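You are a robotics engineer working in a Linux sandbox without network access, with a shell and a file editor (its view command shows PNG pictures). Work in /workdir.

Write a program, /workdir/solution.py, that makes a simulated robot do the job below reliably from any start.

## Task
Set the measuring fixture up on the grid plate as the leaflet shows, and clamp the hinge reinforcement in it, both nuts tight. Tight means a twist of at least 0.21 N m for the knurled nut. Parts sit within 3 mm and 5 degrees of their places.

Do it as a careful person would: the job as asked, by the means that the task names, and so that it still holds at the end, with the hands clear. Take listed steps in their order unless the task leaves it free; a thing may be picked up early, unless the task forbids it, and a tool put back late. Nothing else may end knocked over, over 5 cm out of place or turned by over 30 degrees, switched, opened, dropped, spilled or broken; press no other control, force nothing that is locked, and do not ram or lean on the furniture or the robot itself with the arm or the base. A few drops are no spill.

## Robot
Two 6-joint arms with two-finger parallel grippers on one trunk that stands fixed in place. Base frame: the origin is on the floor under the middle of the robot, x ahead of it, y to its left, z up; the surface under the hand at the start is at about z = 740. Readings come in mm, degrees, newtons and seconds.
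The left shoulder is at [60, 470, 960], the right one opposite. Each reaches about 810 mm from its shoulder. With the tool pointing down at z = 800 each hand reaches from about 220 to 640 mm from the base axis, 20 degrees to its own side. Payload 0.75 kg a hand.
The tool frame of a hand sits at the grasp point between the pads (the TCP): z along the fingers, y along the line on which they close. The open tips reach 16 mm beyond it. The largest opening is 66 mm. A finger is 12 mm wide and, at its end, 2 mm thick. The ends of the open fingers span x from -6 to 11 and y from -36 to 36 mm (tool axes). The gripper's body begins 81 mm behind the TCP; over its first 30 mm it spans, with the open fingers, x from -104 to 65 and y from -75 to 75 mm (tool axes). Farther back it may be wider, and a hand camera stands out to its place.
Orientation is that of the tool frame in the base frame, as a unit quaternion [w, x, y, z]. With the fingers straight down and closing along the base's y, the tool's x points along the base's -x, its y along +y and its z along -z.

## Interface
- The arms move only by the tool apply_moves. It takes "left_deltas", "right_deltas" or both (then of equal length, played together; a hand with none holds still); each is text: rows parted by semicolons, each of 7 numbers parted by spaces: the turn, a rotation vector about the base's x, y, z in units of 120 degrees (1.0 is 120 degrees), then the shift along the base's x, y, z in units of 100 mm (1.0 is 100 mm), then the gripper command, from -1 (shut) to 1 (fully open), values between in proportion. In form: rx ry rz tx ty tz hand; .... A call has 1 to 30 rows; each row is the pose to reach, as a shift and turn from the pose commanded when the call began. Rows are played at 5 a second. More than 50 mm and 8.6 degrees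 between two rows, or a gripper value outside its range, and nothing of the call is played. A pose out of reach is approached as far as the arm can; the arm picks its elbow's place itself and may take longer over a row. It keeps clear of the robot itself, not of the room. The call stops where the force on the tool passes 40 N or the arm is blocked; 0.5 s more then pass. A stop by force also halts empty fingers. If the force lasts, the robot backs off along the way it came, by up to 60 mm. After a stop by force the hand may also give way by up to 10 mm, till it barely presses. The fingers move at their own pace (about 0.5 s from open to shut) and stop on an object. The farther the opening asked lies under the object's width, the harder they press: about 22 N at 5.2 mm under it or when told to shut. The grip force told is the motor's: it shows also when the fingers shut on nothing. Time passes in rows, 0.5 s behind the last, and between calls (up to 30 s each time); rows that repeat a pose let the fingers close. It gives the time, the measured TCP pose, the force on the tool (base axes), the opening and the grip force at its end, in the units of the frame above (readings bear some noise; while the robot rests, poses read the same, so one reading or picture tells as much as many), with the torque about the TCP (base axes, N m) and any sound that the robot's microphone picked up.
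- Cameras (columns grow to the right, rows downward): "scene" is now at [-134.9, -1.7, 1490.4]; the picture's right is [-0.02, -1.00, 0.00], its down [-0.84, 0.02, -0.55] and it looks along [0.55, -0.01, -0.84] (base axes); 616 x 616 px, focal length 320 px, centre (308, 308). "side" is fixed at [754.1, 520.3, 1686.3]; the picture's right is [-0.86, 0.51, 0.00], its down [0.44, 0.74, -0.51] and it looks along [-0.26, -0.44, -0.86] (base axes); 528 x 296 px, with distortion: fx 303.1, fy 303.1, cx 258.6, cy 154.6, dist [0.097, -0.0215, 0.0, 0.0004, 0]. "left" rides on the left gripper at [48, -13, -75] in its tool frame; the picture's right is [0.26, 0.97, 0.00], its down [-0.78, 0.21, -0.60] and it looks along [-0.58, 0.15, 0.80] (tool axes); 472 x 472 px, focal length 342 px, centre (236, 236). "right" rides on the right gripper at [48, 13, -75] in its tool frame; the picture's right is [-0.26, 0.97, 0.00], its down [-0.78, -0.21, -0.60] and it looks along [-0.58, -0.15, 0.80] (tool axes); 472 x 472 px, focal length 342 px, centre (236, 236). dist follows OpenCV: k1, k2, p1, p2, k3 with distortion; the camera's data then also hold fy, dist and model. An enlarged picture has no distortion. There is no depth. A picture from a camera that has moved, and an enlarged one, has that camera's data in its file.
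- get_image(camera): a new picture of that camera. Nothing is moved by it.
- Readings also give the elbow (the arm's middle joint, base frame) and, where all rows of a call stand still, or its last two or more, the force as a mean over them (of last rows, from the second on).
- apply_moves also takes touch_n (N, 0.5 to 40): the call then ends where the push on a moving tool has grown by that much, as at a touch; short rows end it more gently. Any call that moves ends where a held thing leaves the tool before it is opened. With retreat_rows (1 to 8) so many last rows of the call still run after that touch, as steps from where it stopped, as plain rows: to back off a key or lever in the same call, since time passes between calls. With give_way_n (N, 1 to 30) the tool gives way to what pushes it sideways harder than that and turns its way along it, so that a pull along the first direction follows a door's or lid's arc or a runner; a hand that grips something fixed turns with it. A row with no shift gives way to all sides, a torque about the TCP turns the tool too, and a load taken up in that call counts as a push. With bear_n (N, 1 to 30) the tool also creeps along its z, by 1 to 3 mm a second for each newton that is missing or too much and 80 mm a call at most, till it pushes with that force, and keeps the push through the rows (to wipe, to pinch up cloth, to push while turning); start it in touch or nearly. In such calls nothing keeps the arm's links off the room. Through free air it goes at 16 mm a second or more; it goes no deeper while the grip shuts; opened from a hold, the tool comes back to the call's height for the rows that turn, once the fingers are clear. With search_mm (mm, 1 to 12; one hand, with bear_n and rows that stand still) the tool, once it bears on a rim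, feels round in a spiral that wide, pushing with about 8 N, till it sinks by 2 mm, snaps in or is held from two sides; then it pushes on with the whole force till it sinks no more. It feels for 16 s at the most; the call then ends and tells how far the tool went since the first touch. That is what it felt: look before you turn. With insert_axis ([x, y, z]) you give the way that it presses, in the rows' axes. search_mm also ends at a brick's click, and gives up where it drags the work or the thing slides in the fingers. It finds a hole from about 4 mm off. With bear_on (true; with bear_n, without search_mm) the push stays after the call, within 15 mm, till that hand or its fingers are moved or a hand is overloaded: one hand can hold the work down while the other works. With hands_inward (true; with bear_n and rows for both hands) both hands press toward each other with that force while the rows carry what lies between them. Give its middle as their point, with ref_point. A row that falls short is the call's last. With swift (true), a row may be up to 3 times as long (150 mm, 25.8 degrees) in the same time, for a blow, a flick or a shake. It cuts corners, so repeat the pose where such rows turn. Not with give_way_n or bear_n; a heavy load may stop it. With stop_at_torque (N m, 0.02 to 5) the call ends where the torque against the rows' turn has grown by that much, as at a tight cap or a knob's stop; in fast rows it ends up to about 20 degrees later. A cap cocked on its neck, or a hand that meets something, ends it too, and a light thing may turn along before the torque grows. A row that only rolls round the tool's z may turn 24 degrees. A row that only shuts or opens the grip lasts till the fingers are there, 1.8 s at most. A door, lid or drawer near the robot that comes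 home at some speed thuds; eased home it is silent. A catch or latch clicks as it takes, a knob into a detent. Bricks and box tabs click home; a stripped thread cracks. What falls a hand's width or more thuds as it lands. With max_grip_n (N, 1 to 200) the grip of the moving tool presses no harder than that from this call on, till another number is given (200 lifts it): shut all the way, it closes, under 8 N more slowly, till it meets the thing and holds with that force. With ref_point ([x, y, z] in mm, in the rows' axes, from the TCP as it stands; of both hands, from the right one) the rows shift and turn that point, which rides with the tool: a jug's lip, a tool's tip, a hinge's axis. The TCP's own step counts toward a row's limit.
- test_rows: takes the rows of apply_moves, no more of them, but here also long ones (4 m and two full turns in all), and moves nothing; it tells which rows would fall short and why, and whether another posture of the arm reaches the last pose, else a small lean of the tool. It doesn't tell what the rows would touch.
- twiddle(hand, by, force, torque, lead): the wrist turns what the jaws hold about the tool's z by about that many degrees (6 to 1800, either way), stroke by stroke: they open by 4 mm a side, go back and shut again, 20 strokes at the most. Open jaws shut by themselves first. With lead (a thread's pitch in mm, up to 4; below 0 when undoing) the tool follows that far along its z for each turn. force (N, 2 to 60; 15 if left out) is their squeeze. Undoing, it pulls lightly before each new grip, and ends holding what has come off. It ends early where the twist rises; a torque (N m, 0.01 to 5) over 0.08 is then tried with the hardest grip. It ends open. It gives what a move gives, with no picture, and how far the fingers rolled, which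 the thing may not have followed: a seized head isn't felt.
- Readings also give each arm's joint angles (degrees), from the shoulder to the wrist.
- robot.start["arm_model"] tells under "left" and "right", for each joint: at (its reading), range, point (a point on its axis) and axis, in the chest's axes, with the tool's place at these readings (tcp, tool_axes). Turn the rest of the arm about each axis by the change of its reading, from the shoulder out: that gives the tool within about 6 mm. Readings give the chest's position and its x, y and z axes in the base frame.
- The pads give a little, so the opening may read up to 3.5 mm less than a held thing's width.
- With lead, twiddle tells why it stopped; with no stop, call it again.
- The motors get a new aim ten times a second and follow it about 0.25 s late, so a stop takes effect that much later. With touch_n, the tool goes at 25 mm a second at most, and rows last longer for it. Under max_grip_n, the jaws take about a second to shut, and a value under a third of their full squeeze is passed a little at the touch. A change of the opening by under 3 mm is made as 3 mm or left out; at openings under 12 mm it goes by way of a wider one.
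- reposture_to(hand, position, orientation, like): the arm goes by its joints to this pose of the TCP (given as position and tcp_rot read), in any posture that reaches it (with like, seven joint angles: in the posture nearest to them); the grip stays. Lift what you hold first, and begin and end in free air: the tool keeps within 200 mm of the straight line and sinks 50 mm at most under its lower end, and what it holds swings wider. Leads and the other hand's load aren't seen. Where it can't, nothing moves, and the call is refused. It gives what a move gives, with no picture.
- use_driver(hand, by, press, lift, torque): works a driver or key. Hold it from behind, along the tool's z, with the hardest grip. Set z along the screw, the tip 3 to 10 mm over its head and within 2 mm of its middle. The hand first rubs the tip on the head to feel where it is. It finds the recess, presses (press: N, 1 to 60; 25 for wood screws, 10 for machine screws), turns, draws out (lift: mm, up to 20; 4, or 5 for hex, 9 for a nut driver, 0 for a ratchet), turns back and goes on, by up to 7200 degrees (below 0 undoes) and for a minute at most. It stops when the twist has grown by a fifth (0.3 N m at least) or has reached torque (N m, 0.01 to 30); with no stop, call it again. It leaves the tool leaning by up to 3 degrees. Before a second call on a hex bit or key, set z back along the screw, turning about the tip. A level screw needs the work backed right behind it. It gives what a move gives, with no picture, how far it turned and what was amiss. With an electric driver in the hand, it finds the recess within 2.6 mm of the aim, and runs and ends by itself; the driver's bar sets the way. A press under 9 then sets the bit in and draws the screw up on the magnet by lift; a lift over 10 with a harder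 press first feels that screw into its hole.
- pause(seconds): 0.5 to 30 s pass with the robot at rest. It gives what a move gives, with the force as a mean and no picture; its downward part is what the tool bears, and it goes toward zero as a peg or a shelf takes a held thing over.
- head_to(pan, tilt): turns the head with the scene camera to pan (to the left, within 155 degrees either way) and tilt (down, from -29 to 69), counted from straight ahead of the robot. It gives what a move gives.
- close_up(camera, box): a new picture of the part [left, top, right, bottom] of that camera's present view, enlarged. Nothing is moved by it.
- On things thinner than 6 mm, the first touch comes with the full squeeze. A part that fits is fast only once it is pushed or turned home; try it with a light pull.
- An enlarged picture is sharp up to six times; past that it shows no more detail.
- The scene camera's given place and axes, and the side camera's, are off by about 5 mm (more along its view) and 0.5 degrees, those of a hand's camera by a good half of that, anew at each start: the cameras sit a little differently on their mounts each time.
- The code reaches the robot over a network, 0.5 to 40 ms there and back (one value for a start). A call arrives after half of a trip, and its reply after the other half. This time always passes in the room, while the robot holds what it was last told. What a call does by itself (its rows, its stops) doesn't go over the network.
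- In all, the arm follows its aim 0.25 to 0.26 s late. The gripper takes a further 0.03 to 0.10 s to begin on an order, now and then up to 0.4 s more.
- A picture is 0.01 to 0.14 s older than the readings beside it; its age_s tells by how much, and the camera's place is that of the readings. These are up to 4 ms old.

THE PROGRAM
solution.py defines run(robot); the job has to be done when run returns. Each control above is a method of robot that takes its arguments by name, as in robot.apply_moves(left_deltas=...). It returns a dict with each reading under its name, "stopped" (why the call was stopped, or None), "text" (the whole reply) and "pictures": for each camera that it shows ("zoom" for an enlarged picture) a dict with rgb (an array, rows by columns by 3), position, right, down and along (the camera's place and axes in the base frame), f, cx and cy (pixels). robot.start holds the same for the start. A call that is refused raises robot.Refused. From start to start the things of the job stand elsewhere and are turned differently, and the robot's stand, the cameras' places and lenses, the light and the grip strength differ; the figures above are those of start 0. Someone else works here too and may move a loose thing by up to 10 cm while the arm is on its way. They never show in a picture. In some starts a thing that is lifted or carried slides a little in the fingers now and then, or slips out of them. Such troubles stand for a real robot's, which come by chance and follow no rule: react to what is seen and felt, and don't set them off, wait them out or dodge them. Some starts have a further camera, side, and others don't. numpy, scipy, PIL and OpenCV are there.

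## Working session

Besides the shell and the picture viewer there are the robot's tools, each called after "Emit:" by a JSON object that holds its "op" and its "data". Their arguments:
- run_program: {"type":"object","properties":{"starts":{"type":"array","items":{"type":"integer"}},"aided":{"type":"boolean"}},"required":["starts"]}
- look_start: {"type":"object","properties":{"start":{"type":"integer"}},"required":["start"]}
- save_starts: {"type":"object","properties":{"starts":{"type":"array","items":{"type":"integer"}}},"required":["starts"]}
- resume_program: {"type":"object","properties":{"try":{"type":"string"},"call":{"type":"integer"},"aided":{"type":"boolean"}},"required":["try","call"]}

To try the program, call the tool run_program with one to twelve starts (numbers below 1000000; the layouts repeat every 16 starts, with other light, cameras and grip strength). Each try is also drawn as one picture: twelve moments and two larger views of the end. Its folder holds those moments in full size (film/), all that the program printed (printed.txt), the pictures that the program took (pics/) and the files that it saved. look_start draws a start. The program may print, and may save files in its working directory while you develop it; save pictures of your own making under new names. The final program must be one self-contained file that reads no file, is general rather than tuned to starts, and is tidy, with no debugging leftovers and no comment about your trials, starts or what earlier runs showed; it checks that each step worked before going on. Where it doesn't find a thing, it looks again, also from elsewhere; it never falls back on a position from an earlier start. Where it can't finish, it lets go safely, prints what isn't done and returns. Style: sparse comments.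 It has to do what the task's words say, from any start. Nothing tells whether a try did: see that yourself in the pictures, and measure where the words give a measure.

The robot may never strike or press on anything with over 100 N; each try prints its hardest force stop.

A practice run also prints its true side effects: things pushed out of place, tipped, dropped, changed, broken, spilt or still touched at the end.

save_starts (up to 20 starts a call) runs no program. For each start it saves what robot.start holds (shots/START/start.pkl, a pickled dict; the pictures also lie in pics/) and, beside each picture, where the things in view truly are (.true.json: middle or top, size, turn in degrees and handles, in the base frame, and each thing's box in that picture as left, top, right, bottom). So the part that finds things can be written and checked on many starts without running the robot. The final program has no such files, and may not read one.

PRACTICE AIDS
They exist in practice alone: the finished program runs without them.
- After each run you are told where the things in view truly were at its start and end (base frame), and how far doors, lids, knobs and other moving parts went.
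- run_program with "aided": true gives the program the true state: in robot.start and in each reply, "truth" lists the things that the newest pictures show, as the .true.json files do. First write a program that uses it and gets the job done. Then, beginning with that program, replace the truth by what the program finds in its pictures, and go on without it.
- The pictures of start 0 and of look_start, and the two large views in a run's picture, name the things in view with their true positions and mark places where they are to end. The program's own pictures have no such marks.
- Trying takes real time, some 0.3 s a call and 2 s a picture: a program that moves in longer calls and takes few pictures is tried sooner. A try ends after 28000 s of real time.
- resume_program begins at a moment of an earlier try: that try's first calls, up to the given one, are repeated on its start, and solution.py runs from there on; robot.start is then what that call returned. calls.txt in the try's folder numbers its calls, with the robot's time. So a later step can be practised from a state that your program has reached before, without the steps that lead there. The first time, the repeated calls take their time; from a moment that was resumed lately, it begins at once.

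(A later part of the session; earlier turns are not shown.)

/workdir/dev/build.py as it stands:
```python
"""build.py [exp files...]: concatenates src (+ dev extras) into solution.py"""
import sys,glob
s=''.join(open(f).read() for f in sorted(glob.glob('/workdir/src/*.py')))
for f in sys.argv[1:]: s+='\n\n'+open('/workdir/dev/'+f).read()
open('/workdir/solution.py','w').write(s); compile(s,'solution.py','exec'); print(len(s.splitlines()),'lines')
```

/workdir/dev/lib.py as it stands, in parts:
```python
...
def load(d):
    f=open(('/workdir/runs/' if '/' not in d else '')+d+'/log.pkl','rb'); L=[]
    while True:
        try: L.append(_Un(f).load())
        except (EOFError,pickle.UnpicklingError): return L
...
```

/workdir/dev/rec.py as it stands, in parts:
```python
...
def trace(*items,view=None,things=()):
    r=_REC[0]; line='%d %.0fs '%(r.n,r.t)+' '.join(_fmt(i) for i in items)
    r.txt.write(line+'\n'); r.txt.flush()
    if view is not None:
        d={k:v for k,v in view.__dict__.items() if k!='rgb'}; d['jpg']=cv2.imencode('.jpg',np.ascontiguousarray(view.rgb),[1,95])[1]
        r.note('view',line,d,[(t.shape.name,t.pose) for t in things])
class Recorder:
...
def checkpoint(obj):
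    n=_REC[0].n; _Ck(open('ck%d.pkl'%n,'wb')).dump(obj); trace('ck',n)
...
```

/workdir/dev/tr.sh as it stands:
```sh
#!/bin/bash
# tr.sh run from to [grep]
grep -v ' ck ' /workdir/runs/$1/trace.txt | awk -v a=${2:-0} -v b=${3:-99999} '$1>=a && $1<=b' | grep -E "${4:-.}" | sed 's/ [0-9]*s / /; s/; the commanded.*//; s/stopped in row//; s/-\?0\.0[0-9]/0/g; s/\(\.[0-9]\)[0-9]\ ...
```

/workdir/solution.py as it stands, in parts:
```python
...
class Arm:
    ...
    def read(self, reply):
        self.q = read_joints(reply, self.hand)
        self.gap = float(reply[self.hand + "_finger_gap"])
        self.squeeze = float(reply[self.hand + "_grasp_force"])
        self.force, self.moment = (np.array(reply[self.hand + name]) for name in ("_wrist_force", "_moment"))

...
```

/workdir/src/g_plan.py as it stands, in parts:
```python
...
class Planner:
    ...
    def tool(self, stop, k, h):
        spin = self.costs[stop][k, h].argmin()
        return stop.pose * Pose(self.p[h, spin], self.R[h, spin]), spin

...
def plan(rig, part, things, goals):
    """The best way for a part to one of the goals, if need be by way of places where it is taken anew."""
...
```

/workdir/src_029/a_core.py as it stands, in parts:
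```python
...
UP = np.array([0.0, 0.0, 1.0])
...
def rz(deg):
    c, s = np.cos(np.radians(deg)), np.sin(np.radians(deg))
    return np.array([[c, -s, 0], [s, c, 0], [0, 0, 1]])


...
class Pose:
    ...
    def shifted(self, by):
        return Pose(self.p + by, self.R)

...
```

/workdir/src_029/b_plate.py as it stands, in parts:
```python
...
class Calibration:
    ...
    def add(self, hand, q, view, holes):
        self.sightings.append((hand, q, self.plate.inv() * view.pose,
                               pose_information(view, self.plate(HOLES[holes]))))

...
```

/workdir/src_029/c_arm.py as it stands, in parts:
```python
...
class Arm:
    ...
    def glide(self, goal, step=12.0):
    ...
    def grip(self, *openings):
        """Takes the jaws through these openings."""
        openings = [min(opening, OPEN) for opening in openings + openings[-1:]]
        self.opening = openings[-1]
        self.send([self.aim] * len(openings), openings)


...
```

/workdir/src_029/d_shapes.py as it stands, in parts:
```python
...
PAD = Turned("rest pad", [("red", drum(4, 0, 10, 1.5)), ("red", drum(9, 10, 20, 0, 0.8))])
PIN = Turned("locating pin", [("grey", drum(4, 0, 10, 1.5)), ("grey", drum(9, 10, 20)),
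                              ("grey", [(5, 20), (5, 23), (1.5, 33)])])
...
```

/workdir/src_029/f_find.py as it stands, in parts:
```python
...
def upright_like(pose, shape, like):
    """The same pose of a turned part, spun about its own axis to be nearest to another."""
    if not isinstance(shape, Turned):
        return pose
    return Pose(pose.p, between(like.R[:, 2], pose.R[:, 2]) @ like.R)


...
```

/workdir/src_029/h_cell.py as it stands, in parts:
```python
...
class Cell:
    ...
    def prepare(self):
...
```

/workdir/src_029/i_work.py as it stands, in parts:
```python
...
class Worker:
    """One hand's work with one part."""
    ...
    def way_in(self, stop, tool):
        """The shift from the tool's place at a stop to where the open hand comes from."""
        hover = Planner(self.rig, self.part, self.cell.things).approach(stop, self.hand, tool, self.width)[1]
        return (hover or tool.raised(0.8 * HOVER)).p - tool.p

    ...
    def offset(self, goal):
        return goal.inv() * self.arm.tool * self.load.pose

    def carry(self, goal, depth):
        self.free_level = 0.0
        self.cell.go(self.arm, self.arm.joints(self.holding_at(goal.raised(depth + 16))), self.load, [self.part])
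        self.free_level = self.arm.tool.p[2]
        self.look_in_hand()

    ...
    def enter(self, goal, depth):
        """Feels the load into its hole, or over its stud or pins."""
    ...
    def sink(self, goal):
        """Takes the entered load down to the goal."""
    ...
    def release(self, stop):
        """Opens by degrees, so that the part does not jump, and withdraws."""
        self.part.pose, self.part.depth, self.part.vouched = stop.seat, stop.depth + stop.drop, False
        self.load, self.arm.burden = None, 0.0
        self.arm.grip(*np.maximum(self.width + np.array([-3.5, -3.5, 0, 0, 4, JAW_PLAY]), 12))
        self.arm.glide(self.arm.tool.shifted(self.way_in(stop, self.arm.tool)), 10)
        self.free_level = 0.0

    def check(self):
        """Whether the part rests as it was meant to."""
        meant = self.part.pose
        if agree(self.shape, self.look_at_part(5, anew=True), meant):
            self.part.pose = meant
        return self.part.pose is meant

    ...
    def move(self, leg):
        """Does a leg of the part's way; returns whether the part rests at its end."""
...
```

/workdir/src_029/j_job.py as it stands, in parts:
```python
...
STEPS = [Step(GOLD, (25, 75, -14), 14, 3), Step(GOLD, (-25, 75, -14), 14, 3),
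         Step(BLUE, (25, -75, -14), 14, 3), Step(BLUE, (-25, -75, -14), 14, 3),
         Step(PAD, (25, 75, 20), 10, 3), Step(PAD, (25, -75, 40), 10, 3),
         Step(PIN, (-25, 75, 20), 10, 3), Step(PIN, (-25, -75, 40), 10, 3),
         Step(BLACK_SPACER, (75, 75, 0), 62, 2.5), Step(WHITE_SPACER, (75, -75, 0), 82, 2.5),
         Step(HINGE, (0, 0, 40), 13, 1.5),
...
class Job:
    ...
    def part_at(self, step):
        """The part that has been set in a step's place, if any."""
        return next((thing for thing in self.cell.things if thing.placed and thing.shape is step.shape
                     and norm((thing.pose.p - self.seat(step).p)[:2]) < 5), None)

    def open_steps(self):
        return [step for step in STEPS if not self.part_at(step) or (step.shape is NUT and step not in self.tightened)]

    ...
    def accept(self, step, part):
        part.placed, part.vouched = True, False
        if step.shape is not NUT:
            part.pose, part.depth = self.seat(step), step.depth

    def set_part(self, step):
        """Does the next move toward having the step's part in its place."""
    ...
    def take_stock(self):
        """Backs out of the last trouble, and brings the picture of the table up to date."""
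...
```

```bash
cd /workdir; cat > dev/x15.py <<'E'
_rng=np.random.default_rng(int(_tm.time()*1000)%100000); _place=Worker.place
def place(self,leg):
    stop,arm=leg.stop,self.arm
    if self.shape not in (PAD,PIN) or not stop.drop: return _place(self,leg)
    goal=upright_like(stop.pose,self.shape,leg.place*self.load.pose)
    self.carry(goal,stop.depth); self.enter(goal,stop.depth); V=_rng.choice(list('SEH'))
    if V!='E': self.sink(goal)
    arm.glide(arm.tool.shifted(rz(_rng.uniform(0,360))[:,0]*_rng.uniform(0.8,2.4)),2)
    off=goal.R@self.offset(goal).p; y=arm.tool.R[:,1]; info=(V,self.shape.name[-3:],round(180-arm.tool.lean),round(goal.p[2]),np.array([off@np.cross(y,UP),off@y,off[2]+3]))
    if V=='S': self.release(stop)
    else:
        self.part.pose, self.part.depth, self.part.vouched = stop.seat, stop.depth + stop.drop, False
        self.load=None; arm.grip(30); arm.glide(arm.tool.shifted(self.way_in(stop,arm.tool)),10); self.free_level=0
    try: ok=self.check()
    except Absent:
        trace('TRIAL',*info,'LOST'); raise
    trace('TRIAL',*info,'ok' if ok else 'HIGH'); return ok
Worker.place=place
def run(robot):
    robot=Recorder(robot); del STEPS[8:]; STEPS[:]=STEPS; job=Job(robot); job.cell.prepare(); job.stranded=lambda:None; t0=_tm.time(); dead=set(); stuck=0
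    base=job.open_steps; job.open_steps=lambda:[s for s in base() if s not in dead]
    while _tm.time()-t0<2500 and robot.n<3400:
        try:
            job.take_stock(); checkpoint(job) if job.open_steps() else None
            if job.open_steps(): job.set_part(job.open_steps()[0]); continue
            for _ in range(4):
                live=[s for s in STEPS[4:] if s not in dead]
                if not live: return
                step=live[_rng.integers(len(live))]; part=job.part_at(step); part.placed=False; goal=job.goal(step)
                way=plan(job.rig,part,job.cell.things,[goal])
                if not way.legs or way.legs[0].stop is not goal: part.placed=True; continue
                trace('=====',part.shape.name,way.cost); job.worker=Worker(job.cell,way.legs[0].hand,part); stuck=0
                if job.worker.move(way.legs[0]): job.accept(step,part)
                else: break
        except Trouble as e:
            trace('TROUBLE',str(e)); job.trouble=e; stuck+=2 if isinstance(e,Stuck) else 1
            if stuck>3 and job.open_steps(): dead.add(job.open_steps()[0]); stuck=0; trace('DEAD')
E
python3 dev/build.py rec.py x15.py
```

```text
2756 lines
```

Emit:
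{"op": "run_program", "data": {"starts": [5,21]}}

```text
start 5: the program crashed; ended at 97 s after 61 calls; force stops 0; side effects: none; picture: runs/039_start5/film.png
truly, at the start (base frame, mm): short gold column middle [418.0, 409.0, 762.0], turned 129.0 degrees; locating pin middle [503.0, 372.0, 757.0], turned -22.0 degrees; short gold column middle [523.0, 318.0, 762.0], turned -23.0 degrees; rest pad middle [504.0, 182.0, 750.0], turned -174.0 degrees; tall blue column middle [703.0, 171.0, 772.0], turned 22.0 degrees; locating pin middle [656.0, 122.0, 757.0], turned 26.0 degrees; tall blue column middle [400.0, 251.0, 772.0], turned -44.0 degrees; rest pad middle [719.0, 328.0, 750.0], turned 20.0 degrees; reference sphere middle [375.0, 82.0, 776.0], turned 55.0 degrees; reference sphere middle [632.0, 377.0, 776.0], turned -19.0 degrees; hinge reinforcement middle [630.0, -307.0, 755.0], turned -85.0 degrees; short black spacer middle [487.0, -381.0, 761.0], turned 51.0 degrees; clamp finger middle [287.0, -128.0, 745.0], turned 154.0 degrees; long white spacer middle [294.0, -313.0, 771.0], turned 116.0 degrees; clamp finger middle [502.0, -298.0, 745.0], turned 159.0 degrees; knurled nut middle [680.0, -501.0, 748.0], turned 52.0 degrees
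truly, at the end (base frame, mm): short gold column middle [418.0, 409.0, 762.0], turned 129.0 degrees; locating pin middle [503.0, 372.0, 757.0], turned -22.0 degrees; short gold column middle [523.0, 318.0, 762.0], turned -23.0 degrees; rest pad middle [504.0, 182.0, 750.0], turned -174.0 degrees; tall blue column middle [703.0, 171.0, 772.0], turned 22.0 degrees; locating pin middle [656.0, 122.0, 757.0], turned 26.0 degrees; tall blue column middle [400.0, 251.0, 772.0], turned -44.0 degrees; rest pad middle [719.0, 328.0, 750.0], turned 20.0 degrees; reference sphere middle [375.0, 82.0, 776.0], turned 55.0 degrees; reference sphere middle [632.0, 377.0, 776.0], turned -19.0 degrees; hinge reinforcement middle [630.0, -307.0, 755.0], turned -85.0 degrees; short black spacer middle [487.0, -381.0, 761.0], turned 51.0 degrees; clamp finger middle [287.0, -128.0, 745.0], turned 154.0 degrees; long white spacer middle [294.0, -313.0, 771.0], turned 116.0 degrees; clamp finger middle [502.0, -298.0, 745.0], turned 159.0 degrees; knurled nut middle [680.0, -501.0, 748.0], turned 52.0 degrees
Traceback (most recent call last):
  File "solution.py", line 2743, in run
    job.take_stock(); checkpoint(job) if job.open_steps() else None
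                      ~~~~~~~~~~^^^^^
  File "solution.py", line 2715, in checkpoint
    n=_REC[0].n; _Ck(open('ck%d.pkl'%n,'wb')).dump(obj); trace('ck',n)
                 ~~~~~~~~~~~~~~~~~~~~~~~~~~~~~~~~~^^^^^
AttributeError: Can't get local object 'run.<locals>.<lambda>'

start 21: the program crashed; ended at 105 s after 64 calls; force stops 0; side effects: none; picture: runs/039_start21/film.png
truly, at the start (base frame, mm): short gold column middle [418.0, 409.0, 762.0], turned 129.0 degrees; locating pin middle [503.0, 372.0, 757.0], turned -22.0 degrees; short gold column middle [523.0, 318.0, 762.0], turned -23.0 degrees; rest pad middle [504.0, 182.0, 750.0], turned -174.0 degrees; tall blue column middle [703.0, 171.0, 772.0], turned 22.0 degrees; locating pin middle [656.0, 122.0, 757.0], turned 26.0 degrees; tall blue column middle [400.0, 251.0, 772.0], turned -44.0 degrees; rest pad middle [719.0, 328.0, 750.0], turned 20.0 degrees; reference sphere middle [375.0, 82.0, 776.0], turned 55.0 degrees; reference sphere middle [632.0, 377.0, 776.0], turned -19.0 degrees; hinge reinforcement middle [630.0, -307.0, 755.0], turned -85.0 degrees; short black spacer middle [487.0, -381.0, 761.0], turned 51.0 degrees; clamp finger middle [287.0, -128.0, 745.0], turned 154.0 degrees; long white spacer middle [294.0, -313.0, 771.0], turned 116.0 degrees; clamp finger middle [502.0, -298.0, 745.0], turned 159.0 degrees; knurled nut middle [680.0, -501.0, 748.0], turned 52.0 degrees
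truly, at the end (base frame, mm): short gold column middle [418.0, 409.0, 762.0], turned 129.0 degrees; locating pin middle [503.0, 372.0, 757.0], turned -22.0 degrees; short gold column middle [523.0, 318.0, 762.0], turned -23.0 degrees; rest pad middle [504.0, 182.0, 750.0], turned -174.0 degrees; tall blue column middle [703.0, 171.0, 772.0], turned 22.0 degrees; locating pin middle [656.0, 122.0, 757.0], turned 26.0 degrees; tall blue column middle [400.0, 251.0, 772.0], turned -44.0 degrees; rest pad middle [719.0, 328.0, 750.0], turned 20.0 degrees; reference sphere middle [375.0, 82.0, 776.0], turned 55.0 degrees; reference sphere middle [632.0, 377.0, 776.0], turned -19.0 degrees; hinge reinforcement middle [630.0, -307.0, 755.0], turned -85.0 degrees; short black spacer middle [487.0, -381.0, 761.0], turned 51.0 degrees; clamp finger middle [287.0, -128.0, 745.0], turned 154.0 degrees; long white spacer middle [294.0, -313.0, 771.0], turned 116.0 degrees; clamp finger middle [502.0, -298.0, 745.0], turned 159.0 degrees; knurled nut middle [680.0, -501.0, 748.0], turned 52.0 degrees
Traceback (most recent call last):
  File "solution.py", line 2743, in run
    job.take_stock(); checkpoint(job) if job.open_steps() else None
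                      ~~~~~~~~~~^^^^^
  File "solution.py", line 2715, in checkpoint
    n=_REC[0].n; _Ck(open('ck%d.pkl'%n,'wb')).dump(obj); trace('ck',n)
                 ~~~~~~~~~~~~~~~~~~~~~~~~~~~~~~~~~^^^^^
AttributeError: Can't get local object 'run.<locals>.<lambda>'
```

```bash
cd /workdir; python3 - <<'E'
s=open('dev/x15.py').read()
s=s.replace("job.stranded=lambda:None;","Job.stranded=lambda s:None;").replace("base=job.open_steps; job.open_steps=lambda:[s for s in base() if s not in dead]","base=Job.open_steps; Job.open_steps=lambda j:[s for s in base(j) if s not in dead]")
s=s.replace("if job.open_steps() else None","if job.open_steps() and not dead else None")
open('dev/x15.py','w').write(s)
E
python3 dev/build.py rec.py x15.py; grep -n "Step" solution.py | head -3
```

```text
2756 lines
2440:class Step:
2448:STEPS = [Step(GOLD, (25, 75, -14), 14, 3), Step(GOLD, (-25, 75, -14), 14, 3),
2449:         Step(BLUE, (25, -75, -14), 14, 3), Step(BLUE, (-25, -75, -14), 14, 3),
```

Emit:
{"op": "run_program", "data": {"starts": [5,22], "aided": true}}

```text
start 5: the program ran to its end; ended at 2173 s after 1845 calls; force stops 0; side effects: none; picture: runs/040_start5/film.png
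truly, at the start (base frame, mm): short gold column middle [418.0, 409.0, 762.0], turned 129.0 degrees; locating pin middle [503.0, 372.0, 757.0], turned -22.0 degrees; short gold column middle [523.0, 318.0, 762.0], turned -23.0 degrees; rest pad middle [504.0, 182.0, 750.0], turned -174.0 degrees; tall blue column middle [703.0, 171.0, 772.0], turned 22.0 degrees; locating pin middle [656.0, 122.0, 757.0], turned 26.0 degrees; tall blue column middle [400.0, 251.0, 772.0], turned -44.0 degrees; rest pad middle [719.0, 328.0, 750.0], turned 20.0 degrees; reference sphere middle [375.0, 82.0, 776.0], turned 55.0 degrees; reference sphere middle [632.0, 377.0, 776.0], turned -19.0 degrees; hinge reinforcement middle [630.0, -307.0, 755.0], turned -85.0 degrees; short black spacer middle [487.0, -381.0, 761.0], turned 51.0 degrees; clamp finger middle [287.0, -128.0, 745.0], turned 154.0 degrees; long white spacer middle [294.0, -313.0, 771.0], turned 116.0 degrees; clamp finger middle [502.0, -298.0, 745.0], turned 159.0 degrees; knurled nut middle [680.0, -501.0, 748.0], turned 52.0 degrees
truly, at the end (base frame, mm): short gold column middle [555.0, 45.0, 768.0], turned -123.0 degrees; locating pin middle [508.0, 45.0, 801.0], turned -12.0 degrees; short gold column middle [505.0, 45.0, 768.0], turned -33.0 degrees; rest pad middle [638.0, -45.0, 749.0], turned -147.0 degrees; tall blue column middle [555.0, -105.0, 778.0], turned 12.0 degrees; locating pin middle [505.0, -105.0, 816.0], turned 127.0 degrees; tall blue column middle [505.0, -105.0, 778.0], turned 157.0 degrees; rest pad middle [555.0, 45.0, 790.0], turned -19.0 degrees; reference sphere middle [375.0, 82.0, 776.0], turned 55.0 degrees; reference sphere middle [632.0, 377.0, 776.0], turned -19.0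 degrees; hinge reinforcement middle [630.0, -307.0, 755.0], turned -85.0 degrees; short black spacer middle [487.0, -381.0, 761.0], turned 51.0 degrees; clamp finger middle [287.0, -128.0, 745.0], turned 154.0 degrees; long white spacer middle [294.0, -313.0, 771.0], turned 116.0 degrees; clamp finger middle [502.0, -298.0, 745.0], turned 159.0 degrees; knurled nut middle [680.0, -501.0, 748.0], turned 52.0 degrees

start 22: the program ran to its end; ended at 2191 s after 1925 calls; force stops 0; side effects: none; picture: runs/040_start22/film.png
truly, at the start (base frame, mm): short gold column middle [512.0, 262.0, 762.0], turned -139.0 degrees; locating pin middle [502.0, 426.0, 757.0], turned 91.0 degrees; short gold column middle [332.0, 437.0, 762.0], turned -156.0 degrees; rest pad middle [358.0, 352.0, 750.0], turned 117.0 degrees; tall blue column middle [393.0, 452.0, 772.0], turned 66.0 degrees; locating pin middle [372.0, 303.0, 757.0], turned 155.0 degrees; tall blue column middle [706.0, 260.0, 772.0], turned -133.0 degrees; rest pad middle [678.0, 211.0, 750.0], turned -112.0 degrees; reference sphere middle [454.0, 553.0, 776.0], turned 34.0 degrees; reference sphere middle [463.0, 230.0, 776.0], turned -114.0 degrees; hinge reinforcement middle [660.0, -259.0, 755.0], turned 93.0 degrees; short black spacer middle [305.0, -225.0, 761.0], turned -102.0 degrees; clamp finger middle [524.0, -381.0, 745.0], turned 104.0 degrees; long white spacer middle [683.0, -108.0, 771.0], turned -105.0 degrees; clamp finger middle [337.0, -17.0, 745.0], turned 23.0 degrees; knurled nut middle [350.0, 85.0, 748.0], turned -45.0 degrees
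truly, at the end (base frame, mm): short gold column middle [505.0, 145.0, 768.0], turned -170.0 degrees; locating pin middle [505.0, 145.0, 796.0], turned 174.0 degrees; short gold column middle [555.0, 145.0, 768.0], turned -100.0 degrees; rest pad middle [555.0, 145.0, 790.0], turned -124.0 degrees; tall blue column middle [505.0, -5.0, 778.0], turned -32.0 degrees; locating pin middle [505.0, -4.0, 816.0], turned 156.0 degrees; tall blue column middle [555.0, -5.0, 778.0], turned -144.0 degrees; rest pad middle [555.0, -5.0, 810.0], turned -86.0 degrees; reference sphere middle [454.0, 553.0, 776.0], turned 34.0 degrees; reference sphere middle [579.0, 548.0, 776.0], turned -74.0 degrees; hinge reinforcement middle [660.0, -259.0, 755.0], turned 93.0 degrees; short black spacer middle [305.0, -225.0, 761.0], turned -102.0 degrees; clamp finger middle [524.0, -381.0, 745.0], turned 104.0 degrees; long white spacer middle [683.0, -108.0, 771.0], turned -105.0 degrees; clamp finger middle [337.0, -17.0, 745.0], turned 23.0 degrees; knurled nut middle [350.0, 85.0, 748.0], turned -45.0 degrees
```

```bash
cd /workdir; cat > dev/r3.py <<'E'
import glob,re,sys,numpy as np,collections
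R=[]
for f in sorted(glob.glob('/workdir/runs/%s_*/trace.txt'%sys.argv[1])):
    for l in open(f):
        if 'TRIAL' in l:
            w=l.replace('[','').replace(']','').split(); R.append((w[3],w[4],int(w[5]),int(w[6]),*map(float,w[7:10]),w[10],f.split('/')[3],w[0]))
for V in sorted({r[0] for r in R}):
    S=[r for r in R if r[0]==V]; o=np.array([np.hypot(r[4],r[5]) for r in S])
    print(V,len(S),collections.Counter(r[7] for r in S),'off',np.percentile(o,[10,50,90]).round(1),'n>1.5',(o>1.5).sum(),'z',np.percentile([r[6] for r in S],[10,50,90]).round(1))
for r in R:
    if r[7]!='ok': print(r)
E
python3 dev/r3.py 040; for k in 5 22; do dev/tr.sh 040_start$k 0 9999 "TROUBLE|STOP|gone|DEAD|shove|LOST" | cut -c1-110 | head -20; done
```

```text
E 28 Counter({'ok': 28}) off [0.5 1.1 2.6] n>1.5 9 z [3.  3.9 5.3]
H 33 Counter({'ok': 31, 'HIGH': 1, 'LOST': 1}) off [0.7 1.4 2.4] n>1.5 11 z [1.5 2.6 3.9]
S 32 Counter({'ok': 27, 'LOST': 5}) off [0.5 1.3 2.6] n>1.5 11 z [0.7 2.1 3.6]
('S', 'pad', 80, 803, 1.7, -0.5, 4.7, 'LOST', '040_start22', '533')
('S', 'pin', 35, 803, 0.9, 1.1, 0.5, 'LOST', '040_start22', '1423')
('S', 'pad', 20, 783, 0.04, -1.1, 2.9, 'LOST', '040_start22', '1579')
('H', 'pad', 20, 783, -0.07, -0.9, 2.6, 'HIGH', '040_start22', '1775')
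('H', 'pin', 22, 783, 0.8, 0.8, 2.2, 'LOST', '040_start5', '432')
('S', 'pin', 20, 803, -3.2, -0.6, 2.0, 'LOST', '040_start5', '970')
('S', 'pad', 20, 803, -2.3, 1.3, 1.6, 'LOST', '040_start5', '1082')
432 TRIAL H pin 22 783 [0.8 0.8 2.2] LOST
432 TROUBLE the locating pin is not where it was
499 TROUBLE no locating pin was found
562 TROUBLE no locating pin was found
562 DEAD
970 TRIAL S pin 20 803 [-3.2 -0.6 2.0] LOST
970 TROUBLE the locating pin is not where it was
1082 TRIAL S pad 20 803 [-2.3 1.3 1.6] LOST
1082 TROUBLE the rest pad is not where it was
1099 TROUBLE no way was found to take the rest pad
1113 TROUBLE no way was found to take the rest pad
1113 DEAD
372 TROUBLE the locating pin slid in the hand
533 TRIAL S pad 80 803 [1.7 -0.5 4.7] LOST
533 TROUBLE the rest pad is not where it was
548 gone blue column [508 -2.7 778]
550 gone locating pin [508 -2.7 816]
1423 TRIAL S pin 35 803 [0.9 1.1 0.5] LOST
1423 TROUBLE the locating pin is not where it was
1442 TROUBLE the locating pin lies otherwise than thought
1444 TROUBLE the locating pin lies otherwise than thought
1579 TRIAL S pad 20 783 [0 -1.1 2.9] LOST
1579 TROUBLE the rest pad is not where it was
1596 TROUBLE the rest pad lies otherwise than thought
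```

```bash
cd /workdir; dev/tr.sh 040_start22 500 552 | cut -c1-120; dev/tr.sh 040_start22 1772 1800 | cut -c1-120 | head -8;  dev/tr.sh 040_start5 430 452 | cut -c1-120
```

```text
501 look [0 0.3 -0.5] 0.1 0.9
504 look [0 -0.2 -0.6] -0.2 0.9
506 settle [0.5 0.1 0.3]
509 grasp [7.9 -0.6 17.2] 16.4 33.6
512 in hand 0.3 [-1.8 0.3 -2.5] [0 4.9 0]
512 span (9.04)
514 wide 0.4 0.8 (4.3 28.94)
514 in hand 0.8 [-4.2 -0.2 6.9] [-0.7 34.3 0.7]
516 settle [1.4 0.3 0]
518 settle [-0.4 0 0]
520 enter [0 0 0] [0.2 -1.0 -5.0] 0 0.5
521 in hand 0.8 [-0.1 -0.2 0.2] [0 -0.3 0.5]
529 home [2.5 1.0 1.2] 1.2 7.7 [-12.0 -10.3 11.9]
533 look [0 0 0] 0 0
533 TRIAL S pad 80 803 [1.7 -0.5 4.7] LOST
533 TROUBLE the rest pad is not where it was
536 inspect rest pad [0.5 -0.4 0.5] 0.5 0.9
548 gone blue column [508 -2.7 778]
550 inspect blue column [-1.5 3.2 3.0] -0.1 0.1
550 gone locating pin [508 -2.7 816]
1775 look [-2.0 1.1 -1.0] -1.0 0.8
1775 TRIAL H pad 20 783 [0 -0.9 2.6] HIGH
1782 ===== rest pad 3.7
1784 look [0.4 0.3 -0.4] 0.1 0.9
1787 look [-0.3 -0.1 -1.0] -0.3 0.9
1789 settle [1.3 -1.3 -0.1]
1791 settle [0.9 -0.4 0.2]
1793 grasp [8.4 -0.2 18.7] 16.4 33.3
432 look [5.1 -0.6 -0.2] 0 0.2
432 TRIAL H pin 22 783 [0.8 0.8 2.2] LOST
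432 TROUBLE the locating pin is not where it was
435 inspect locating pin [3.1 0.7 5.0] 0.8 0.3
447 found 0 0 ()
450 searched False locating pin [446 84.7 769] 0.3 0.1
451 searched True locating pin [533 -114 774] 0.4 0.2
```

```bash
cd /workdir; cat src/f_find.py
```

```text
# ---------------------------------------------------------------- finding things

# Log colour against the plate's grey (red over green, blue over green, brightness), and its scatter.
TONES = {"gold": ((0.2, -0.85, -0.75), (0.08, 0.2, 0.4)), "brass": ((0.2, -0.87, -0.75), (0.08, 0.2, 0.45)),
         "red": ((0.88, -0.2, -0.95), (0.22, 0.1, 0.42)), "blue": ((-0.43, 0.37, -0.85), (0.13, 0.16, 0.4)),
         "orange": ((0.62, -0.9, -0.58), (0.15, 0.3, 0.33)), "black": ((-0.07, -0.14, -1.62), (0.09, 0.11, 0.35)),
         "white": ((0, -0.09, 0), (0.035, 0.06, 0.26)), "grey": ((-0.04, -0.06, -0.28), (0.06, 0.08, 0.25)),
         "dark": ((0, -0.04, -0.7), (0.04, 0.06, 0.22))}
TELLING = {GOLD: ["gold"], BLUE: ["blue"], PAD: ["red"], PIN: ["grey"], BLACK_SPACER: ["black"], WHITE_SPACER: ["white"],
           HINGE: ["dark", "grey"], FINGER: ["orange"], NUT: ["brass"], SPHERE: ["black", "white"]}
CLOSELY = (5, 5, 1, 0.5, 0.5, 5)
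SEEN = 0.3


def tones(rgb):
    logs = np.log(np.asarray(rgb, np.float32) + 6)
    return np.stack([logs[..., 0] - logs[..., 1], logs[..., 2] - logs[..., 1], logs.mean(-1)], -1)


def plate_tone(view, plate):
    uv = view.project(plate(GRID[:3, 1:].reshape(-1, 3) + [25, 25, 0]))
    return np.median(tones(sample(view.rgb, uv[None]))[0][view.inside(uv)], axis=0)


def table_tone(view, plate):
    """The table's colour against the plate's."""
    uv = view.project(plate(box(np.arange(-130, 140, 20), (-195, -185, -175, 175, 185, 195), (-20,))))
    return np.median(tones(sample(view.rgb, uv[None]))[0][view.inside(uv)], axis=0) - plate_tone(view, plate)


def likeness(tone, colour, shade=0.0):
    """From 0 to 1; a tone may be darker by shade at no cost."""
    mean, scatter = TONES[colour]
    miss = tone - mean
    miss[..., 2] += np.clip(-miss[..., 2], 0, shade)
    return 1 / (1 + (norm(miss / scatter) / 2.4) ** 8)


def colour_match(shape, pose, view, hiding=()):
    """How well the view has the shape's colours where this pose puts them, from 0 to 1."""
    points = pose(shape.patches)
    uv = view.project(points)
    shows = (~shape.blocks(shape.skin, pose.local(view.pose.p)) & view.inside(uv)
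             & ~hidden(points, view.pose.p, hiding))
    tone = tones(sample(view.rgb, uv[None]))[0] - view.grey
    picks = [(colour, shows & (shape.colours == colour)) for colour in TELLING.get(shape, shape.colours[:1])]
    return min([np.percentile(likeness(tone[pick], colour, view.shade), 40)
                for colour, pick in picks if pick.sum() > 3] or [0])


def bores_show(shape, pose, view, hiding=()):
    """1 if the bores that face the camera stand out from the faces around them, down to 0.5."""
    marks = [1.0]
    for mouth, out in shape.bores:
        if unit(pose.local(view.pose.p) - mouth) @ out > 0.3 and not hidden(pose([mouth + out]), view.pose.p, hiding)[0]:
            inner, outer = (tones(sample(view.rgb, view.project(pose(circle(r, mouth)))[None]))[0] for r in (2.5, 7.5))
            marks.append(np.clip(np.percentile(norm(inner - np.median(outer, axis=0)), 70) / 0.4, 0, 1))
    return 0.5 + 0.5 * min(marks)


def resting(shape, R, xy, level):
    """The pose with these axes in which the shape rests on a level, its middle over xy."""
    return Pose([*(np.asarray(xy)[:2] - (R @ shape.middle)[:2]), level - (shape.corners @ R[2]).min()], R)


def lying(shape):
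    return ry(85.6 if shape is SPHERE else 90)


def stances(shape):
    """The ways in which a part can rest on a flat top."""
    if shape is HINGE:
        return [rz(yaw) for yaw in range(0, 360, 6)]
    if shape is FINGER:
        return [rz(yaw) @ R for yaw in range(0, 360, 10) for R in (np.eye(3), rx(90))]
    ends = [np.eye(3)] + [rx(180)] * (shape in (GOLD, BLUE, PAD, NUT))
    return ends + [rz(yaw) @ lying(shape) for yaw in range(0, 180 if shape in REVERSIBLE else 360, 12)]


def leanings(shape):
    """The ways in which a part can lie with one end propped up."""
    tips = ([rx(pitch) for pitch in (-10, -5, 5, 10)] + [ry(-12), ry(12)] if shape is HINGE else
            [ry(pitch) for pitch in (-24, -12, 12, 24)] if shape is FINGER else
            [ry(90 + pitch) for pitch in (-50, -36, -24, -12, 12, 24, 36, 50)])
    return [rz(yaw) @ tip for yaw in range(0, 360, 6 if shape is HINGE else 12) for tip in tips]


def leans(pose):
    return min(abs(pose.lean - rest) for rest in (0, 90, 180)) > 4.9


def level_under(point, things):
    """The height of the plate, rack or table under a point."""
    bases = [thing for thing in things if len(thing.shape.holes) and thing.distance(np.r_[point[:2], TABLE + 16]) < 0]
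    return max([TABLE] + [thing.pose.p[2] + thing.shape.height for thing in bases])


def paint(mask, view, thing, grow, value):
    for solid in thing.shape.solids:
        points = thing.pose(solid.corners)
        if view.pose.local(points)[:, 2].min() > 5:
            hull = cv2.convexHull(view.project(points).round().astype(np.int32))
            cv2.fillConvexPoly(mask, hull, value)
            cv2.polylines(mask, [hull], True, value, max(1, int(2 * grow)))


def seeds(view, shapes, known):
    """Pixels at which something of a shape's colour stands out that no known thing accounts for."""
    scale = view.f / max(norm(view.on_level(view.size / 2, TABLE) - view.pose.p), 100)
    factor = min(1.0, 0.7 / scale)
    small = copy.copy(view)
    small.rgb = cv2.resize(view.rgb, None, fx=factor, fy=factor, interpolation=cv2.INTER_AREA)
    small.f, small.centre, scale = view.f * factor, (view.centre + 0.5) * factor - 0.5, scale * factor
    tone = cv2.GaussianBlur(tones(small.rgb), (0, 0), 0.7)
    floor = small.on_level(np.dstack(np.meshgrid(np.arange(tone.shape[1]), np.arange(tone.shape[0]))), TABLE)
    free = ((floor[..., 0] > 205) & (floor[..., 0] < 930) & (abs(floor[..., 1]) < 740)).astype(np.uint8)
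    tops = np.zeros_like(free)
    for thing in known:
        paint(free, small, thing, 2.5 * scale, 0)
    for thing in known:
        if len(thing.shape.holes):
            corners = thing.shape.solids[0].corners
            rim = thing.pose(corners[corners[:, 2] == thing.shape.height] * [0.96, 0.97, 1])
            cv2.fillConvexPoly(tops, cv2.convexHull(small.project(rim).round().astype(np.int32)), 1)
            for hole in thing.pose(thing.shape.holes):
                cv2.fillConvexPoly(tops, small.project(circle(7, hole)).round().astype(np.int32), 0)
    for thing in known:
        if not len(thing.shape.holes):
            paint(tops, small, thing, 2.5 * scale, 0)
    ground = tones(cv2.medianBlur(small.rgb, int(45 * scale) | 1))
    unlike = norm((tone - view.grey - view.table) / [0.04, 0.05, 0.5])
    bare = cv2.erode((unlike < 1).astype(np.uint8), np.ones((7, 7)))
    table = np.zeros_like(free)
    if bare.any():
        cv2.fillConvexPoly(table, cv2.convexHull(cv2.findNonZero(bare)), 1)
    odd = np.clip(unlike - 1, 0, 1) * free * table + np.clip(norm((tone - ground) / [0.06, 0.08, 0.07]) - 1, 0, 1) * tops
    for shape in shapes:
        blobs = cv2.GaussianBlur((odd * likeness(tone - view.grey, TELLING[shape][0])).astype(np.float32), (0, 0), 6 * scale)
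        peaks = (blobs == cv2.dilate(blobs, np.ones((int(24 * scale) | 1,) * 2))) & (blobs > 0.2)
        for row, col in np.argwhere(peaks):
            yield shape, (np.array([col, row]) + 0.5) / factor - 0.5, blobs[row, col]


def upright_like(pose, shape, like):
    """The same pose of a turned part, spun about its own axis to be nearest to another."""
    if not isinstance(shape, Turned):
        return pose
    return Pose(pose.p, between(like.R[:, 2], pose.R[:, 2]) @ like.R)


def apart(shape, a, b):
    """The distance and the angle between two poses of a part."""
    return norm(a(shape.middle) - b(shape.middle)), norm(turn_of(upright_like(a, shape, b).R @ b.R.T))


def agree(shape, a, b):
    distance, angle = apart(shape, a, b)
    return distance < 2.5 and angle < 3.2


def judge(shape, pose, view, known, spread=(5, 5, 0.3, 0.2, 0.2, 5)):
    """Sharpens a pose in a view, and rates it by edges and colour."""
    if isinstance(shape, Turned) and 45 < pose.lean < 135:
        spread = (*spread[:5], 8)
    if leans(pose):
        spread = (5, 5, 2, 4, 4, 6)
    elif shape is SPHERE and in_hole(shape, pose):
        spread = (*spread[:3], 1.5, 1.5, 5)
    part = chip(view, pose(shape.middle), shape.size + 6, 2.5 if shape.size > 60 else 5)
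    near = [thing for thing in known if norm(thing.middle - pose(shape.middle)) < thing.shape.size + shape.size + 150]
    pose, score, _ = refine(shape, pose, [part], spread, near)
    score *= max(colour_match(shape, pose, part, near), view.glare) * bores_show(shape, pose, part, near)
    return Thing(shape, pose, score, depth=PEGS[shape] if in_hole(shape, pose) else 0)


def find_near(thing, view, known, reach):
    """The thing as a close view shows it, within reach of where it was."""
    pose = slide(thing.shape, thing.pose, chip(view, thing.middle, thing.shape.size + reach, 1.6), reach, known)[1]
    return judge(thing.shape, judge(thing.shape, pose, view, known).pose, view, known, CLOSELY)


def key_point(shape):
    return shape.skin[shape.colours == TELLING[shape][0]].mean(0)


def explain(shape, pixel, view, known, propped=False):
    """The best pose of a shape whose key point shows at about this pixel; if need be, propped up on something."""
    key = key_point(shape)
    centre = view.on_level(pixel, PLATE_TOP)
    near = [thing for thing in known if thing.distance(centre) < shape.size + 70]
    part, found = chip(view, centre, 1.3 * shape.size + 25, 1.0 if shape is HINGE else 1.6), []
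    levels = {TABLE, level_under(view.on_level(pixel, PLATE_TOP + 12), near)}
    for level, R in itertools.product(levels, leanings(shape) if propped else stances(shape)):
        pose = resting(shape, R, centre, level)
        pose = pose.shifted(view.on_level(pixel, pose(key)[2]) - pose(key))
        score, pose = slide(shape, pose, part, 10 + 0.15 * shape.size, near)
        foot = pose(shape.corners[(shape.corners @ R[2]).argmin()] if propped else shape.middle)
        if abs(level_under(foot, near) - level) < 1:
            found.append((score, pose))
    for hole in np.vstack([thing.pose(thing.shape.holes) for thing in known]) if shape in PEGS and not propped else ():
        pose = Pose(hole - UP * PEGS[shape])
        if norm(view.on_level(pixel, pose(key)[2]) - pose(key)) < 20:
            score, pose = slide(shape, pose, part, 2, near)
            found.append((score + 0.1, pose))

    def possible(thing):
        solid = [other for other in near if not (len(other.shape.holes) and in_hole(shape, thing.pose))]
        upper = thing.pose(shape.skin)[thing.pose(shape.skin)[:, 2] > thing.middle[2] - 4]
        return (not any(overlaps(thing, other, 5) for other in solid)
                and (not propped or any(other.distance(upper).min() < 8 for other in near)))

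    found = [(score * bores_show(shape, pose, part) * (1 if pose.lean < 5 else 0.85), pose) for score, pose in found]
    best = [(score, pose) for score, pose in sorted(found, key=lambda item: -item[0])[:12] if possible(Thing(shape, pose))][:4]
    if shape is HINGE:
        best = [max((slide(shape, pose.nudged([0, 0, 0, 0, 0, yaw]), part, 5, near) for yaw in range(-4, 5)),
                    key=lambda item: item[0]) for _, pose in best[:2]]
    rated = [judge(shape, pose, view, known) for score, pose in best if score > 0.7 * best[0][0] > 0.12]
    return max(rated, key=lambda thing: thing.score - 0.08 * (thing.pose.lean > 5), default=Thing(shape, Pose(), 0.0))


def in_hole(shape, pose):
    return shape in PEGS and pose.lean < 8 and abs(pose.p[2] + PEGS[shape] - PLATE_TOP - 1) < 3


def overlaps(a, b, depth=2.5):
    return (norm(a.middle - b.middle) < a.shape.size + b.shape.size
            and min(a.distance(b.pose(b.shape.skin)).min(), b.distance(a.pose(a.shape.skin)).min()) < -depth)


def discover(views, wanted, known, least=0.33, propped=False):
    """Finds the wanted shapes (a list with repeats) among the known things."""
    wanted, found, rated = list(wanted), [], []
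    starts = [(*seed, view) for view in views for seed in seeds(view, set(wanted), known)]
    for shape, pixel, _, view in sorted(starts, key=lambda start: (-start[0].size, -start[2])):
        point, sure = view.on_level(pixel, TABLE), [thing for thing, _ in rated if thing.score > 0.55]
        margins = {v: min(*v.project(point), *(v.size - v.project(point))) / v.f for v in views}
        if (margins[view] > 0.5 * max(margins.values()) and not hidden(point[None], view.pose.p, sure)[0]
                and sum(thing.shape is shape and thing.score > 0.62 for thing in sure) < wanted.count(shape)):
            rated.append((explain(shape, pixel, view, known, propped), view))
    while rated:
        thing, view = rated.pop(int(np.argmax([thing.score * thing.shape.size ** 0.1 for thing, _ in rated])))
        if thing.score < least or thing.shape not in wanted or any(overlaps(thing, other) for other in found):
            continue
        thing.score = min(thing.score, judge(thing.shape, thing.pose, view, known + found).score + 0.1)
        if thing.score >= least and share_shown(thing, view, known + found) > 0.3:
            found.append(thing)
            wanted.remove(thing.shape)
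    return found


def share_shown(thing, view, hiding):
    """The share of a thing's outline that lies in the view and that nothing hides."""
    whole = thing.shape.edges(thing.pose.local(view.pose.p))
    points = np.vstack([part[0] for part in whole])
    points = thing.pose(points[~thing.shape.blocks(points, thing.pose.local(view.pose.p))])
    return np.mean(view.inside(view.project(points), 3) & ~hidden(points, view.pose.p, hiding))


def locate(shape, near, view, reach, yaws):
    """Finds a big thing that stands within reach of a pose."""
    part = chip(view, near(shape.middle), shape.size + reach, 1.0)
    tried = [slide(shape, near * Pose(R=rz(yaw)), part, reach) for yaw in yaws]
    pose = max(tried, key=lambda item: item[0])[1]
    pose, score, _ = refine(shape, pose, [part], (10, 10, 0.3, 0.1, 0.1, 3))
    return Thing(shape, pose, score)
```

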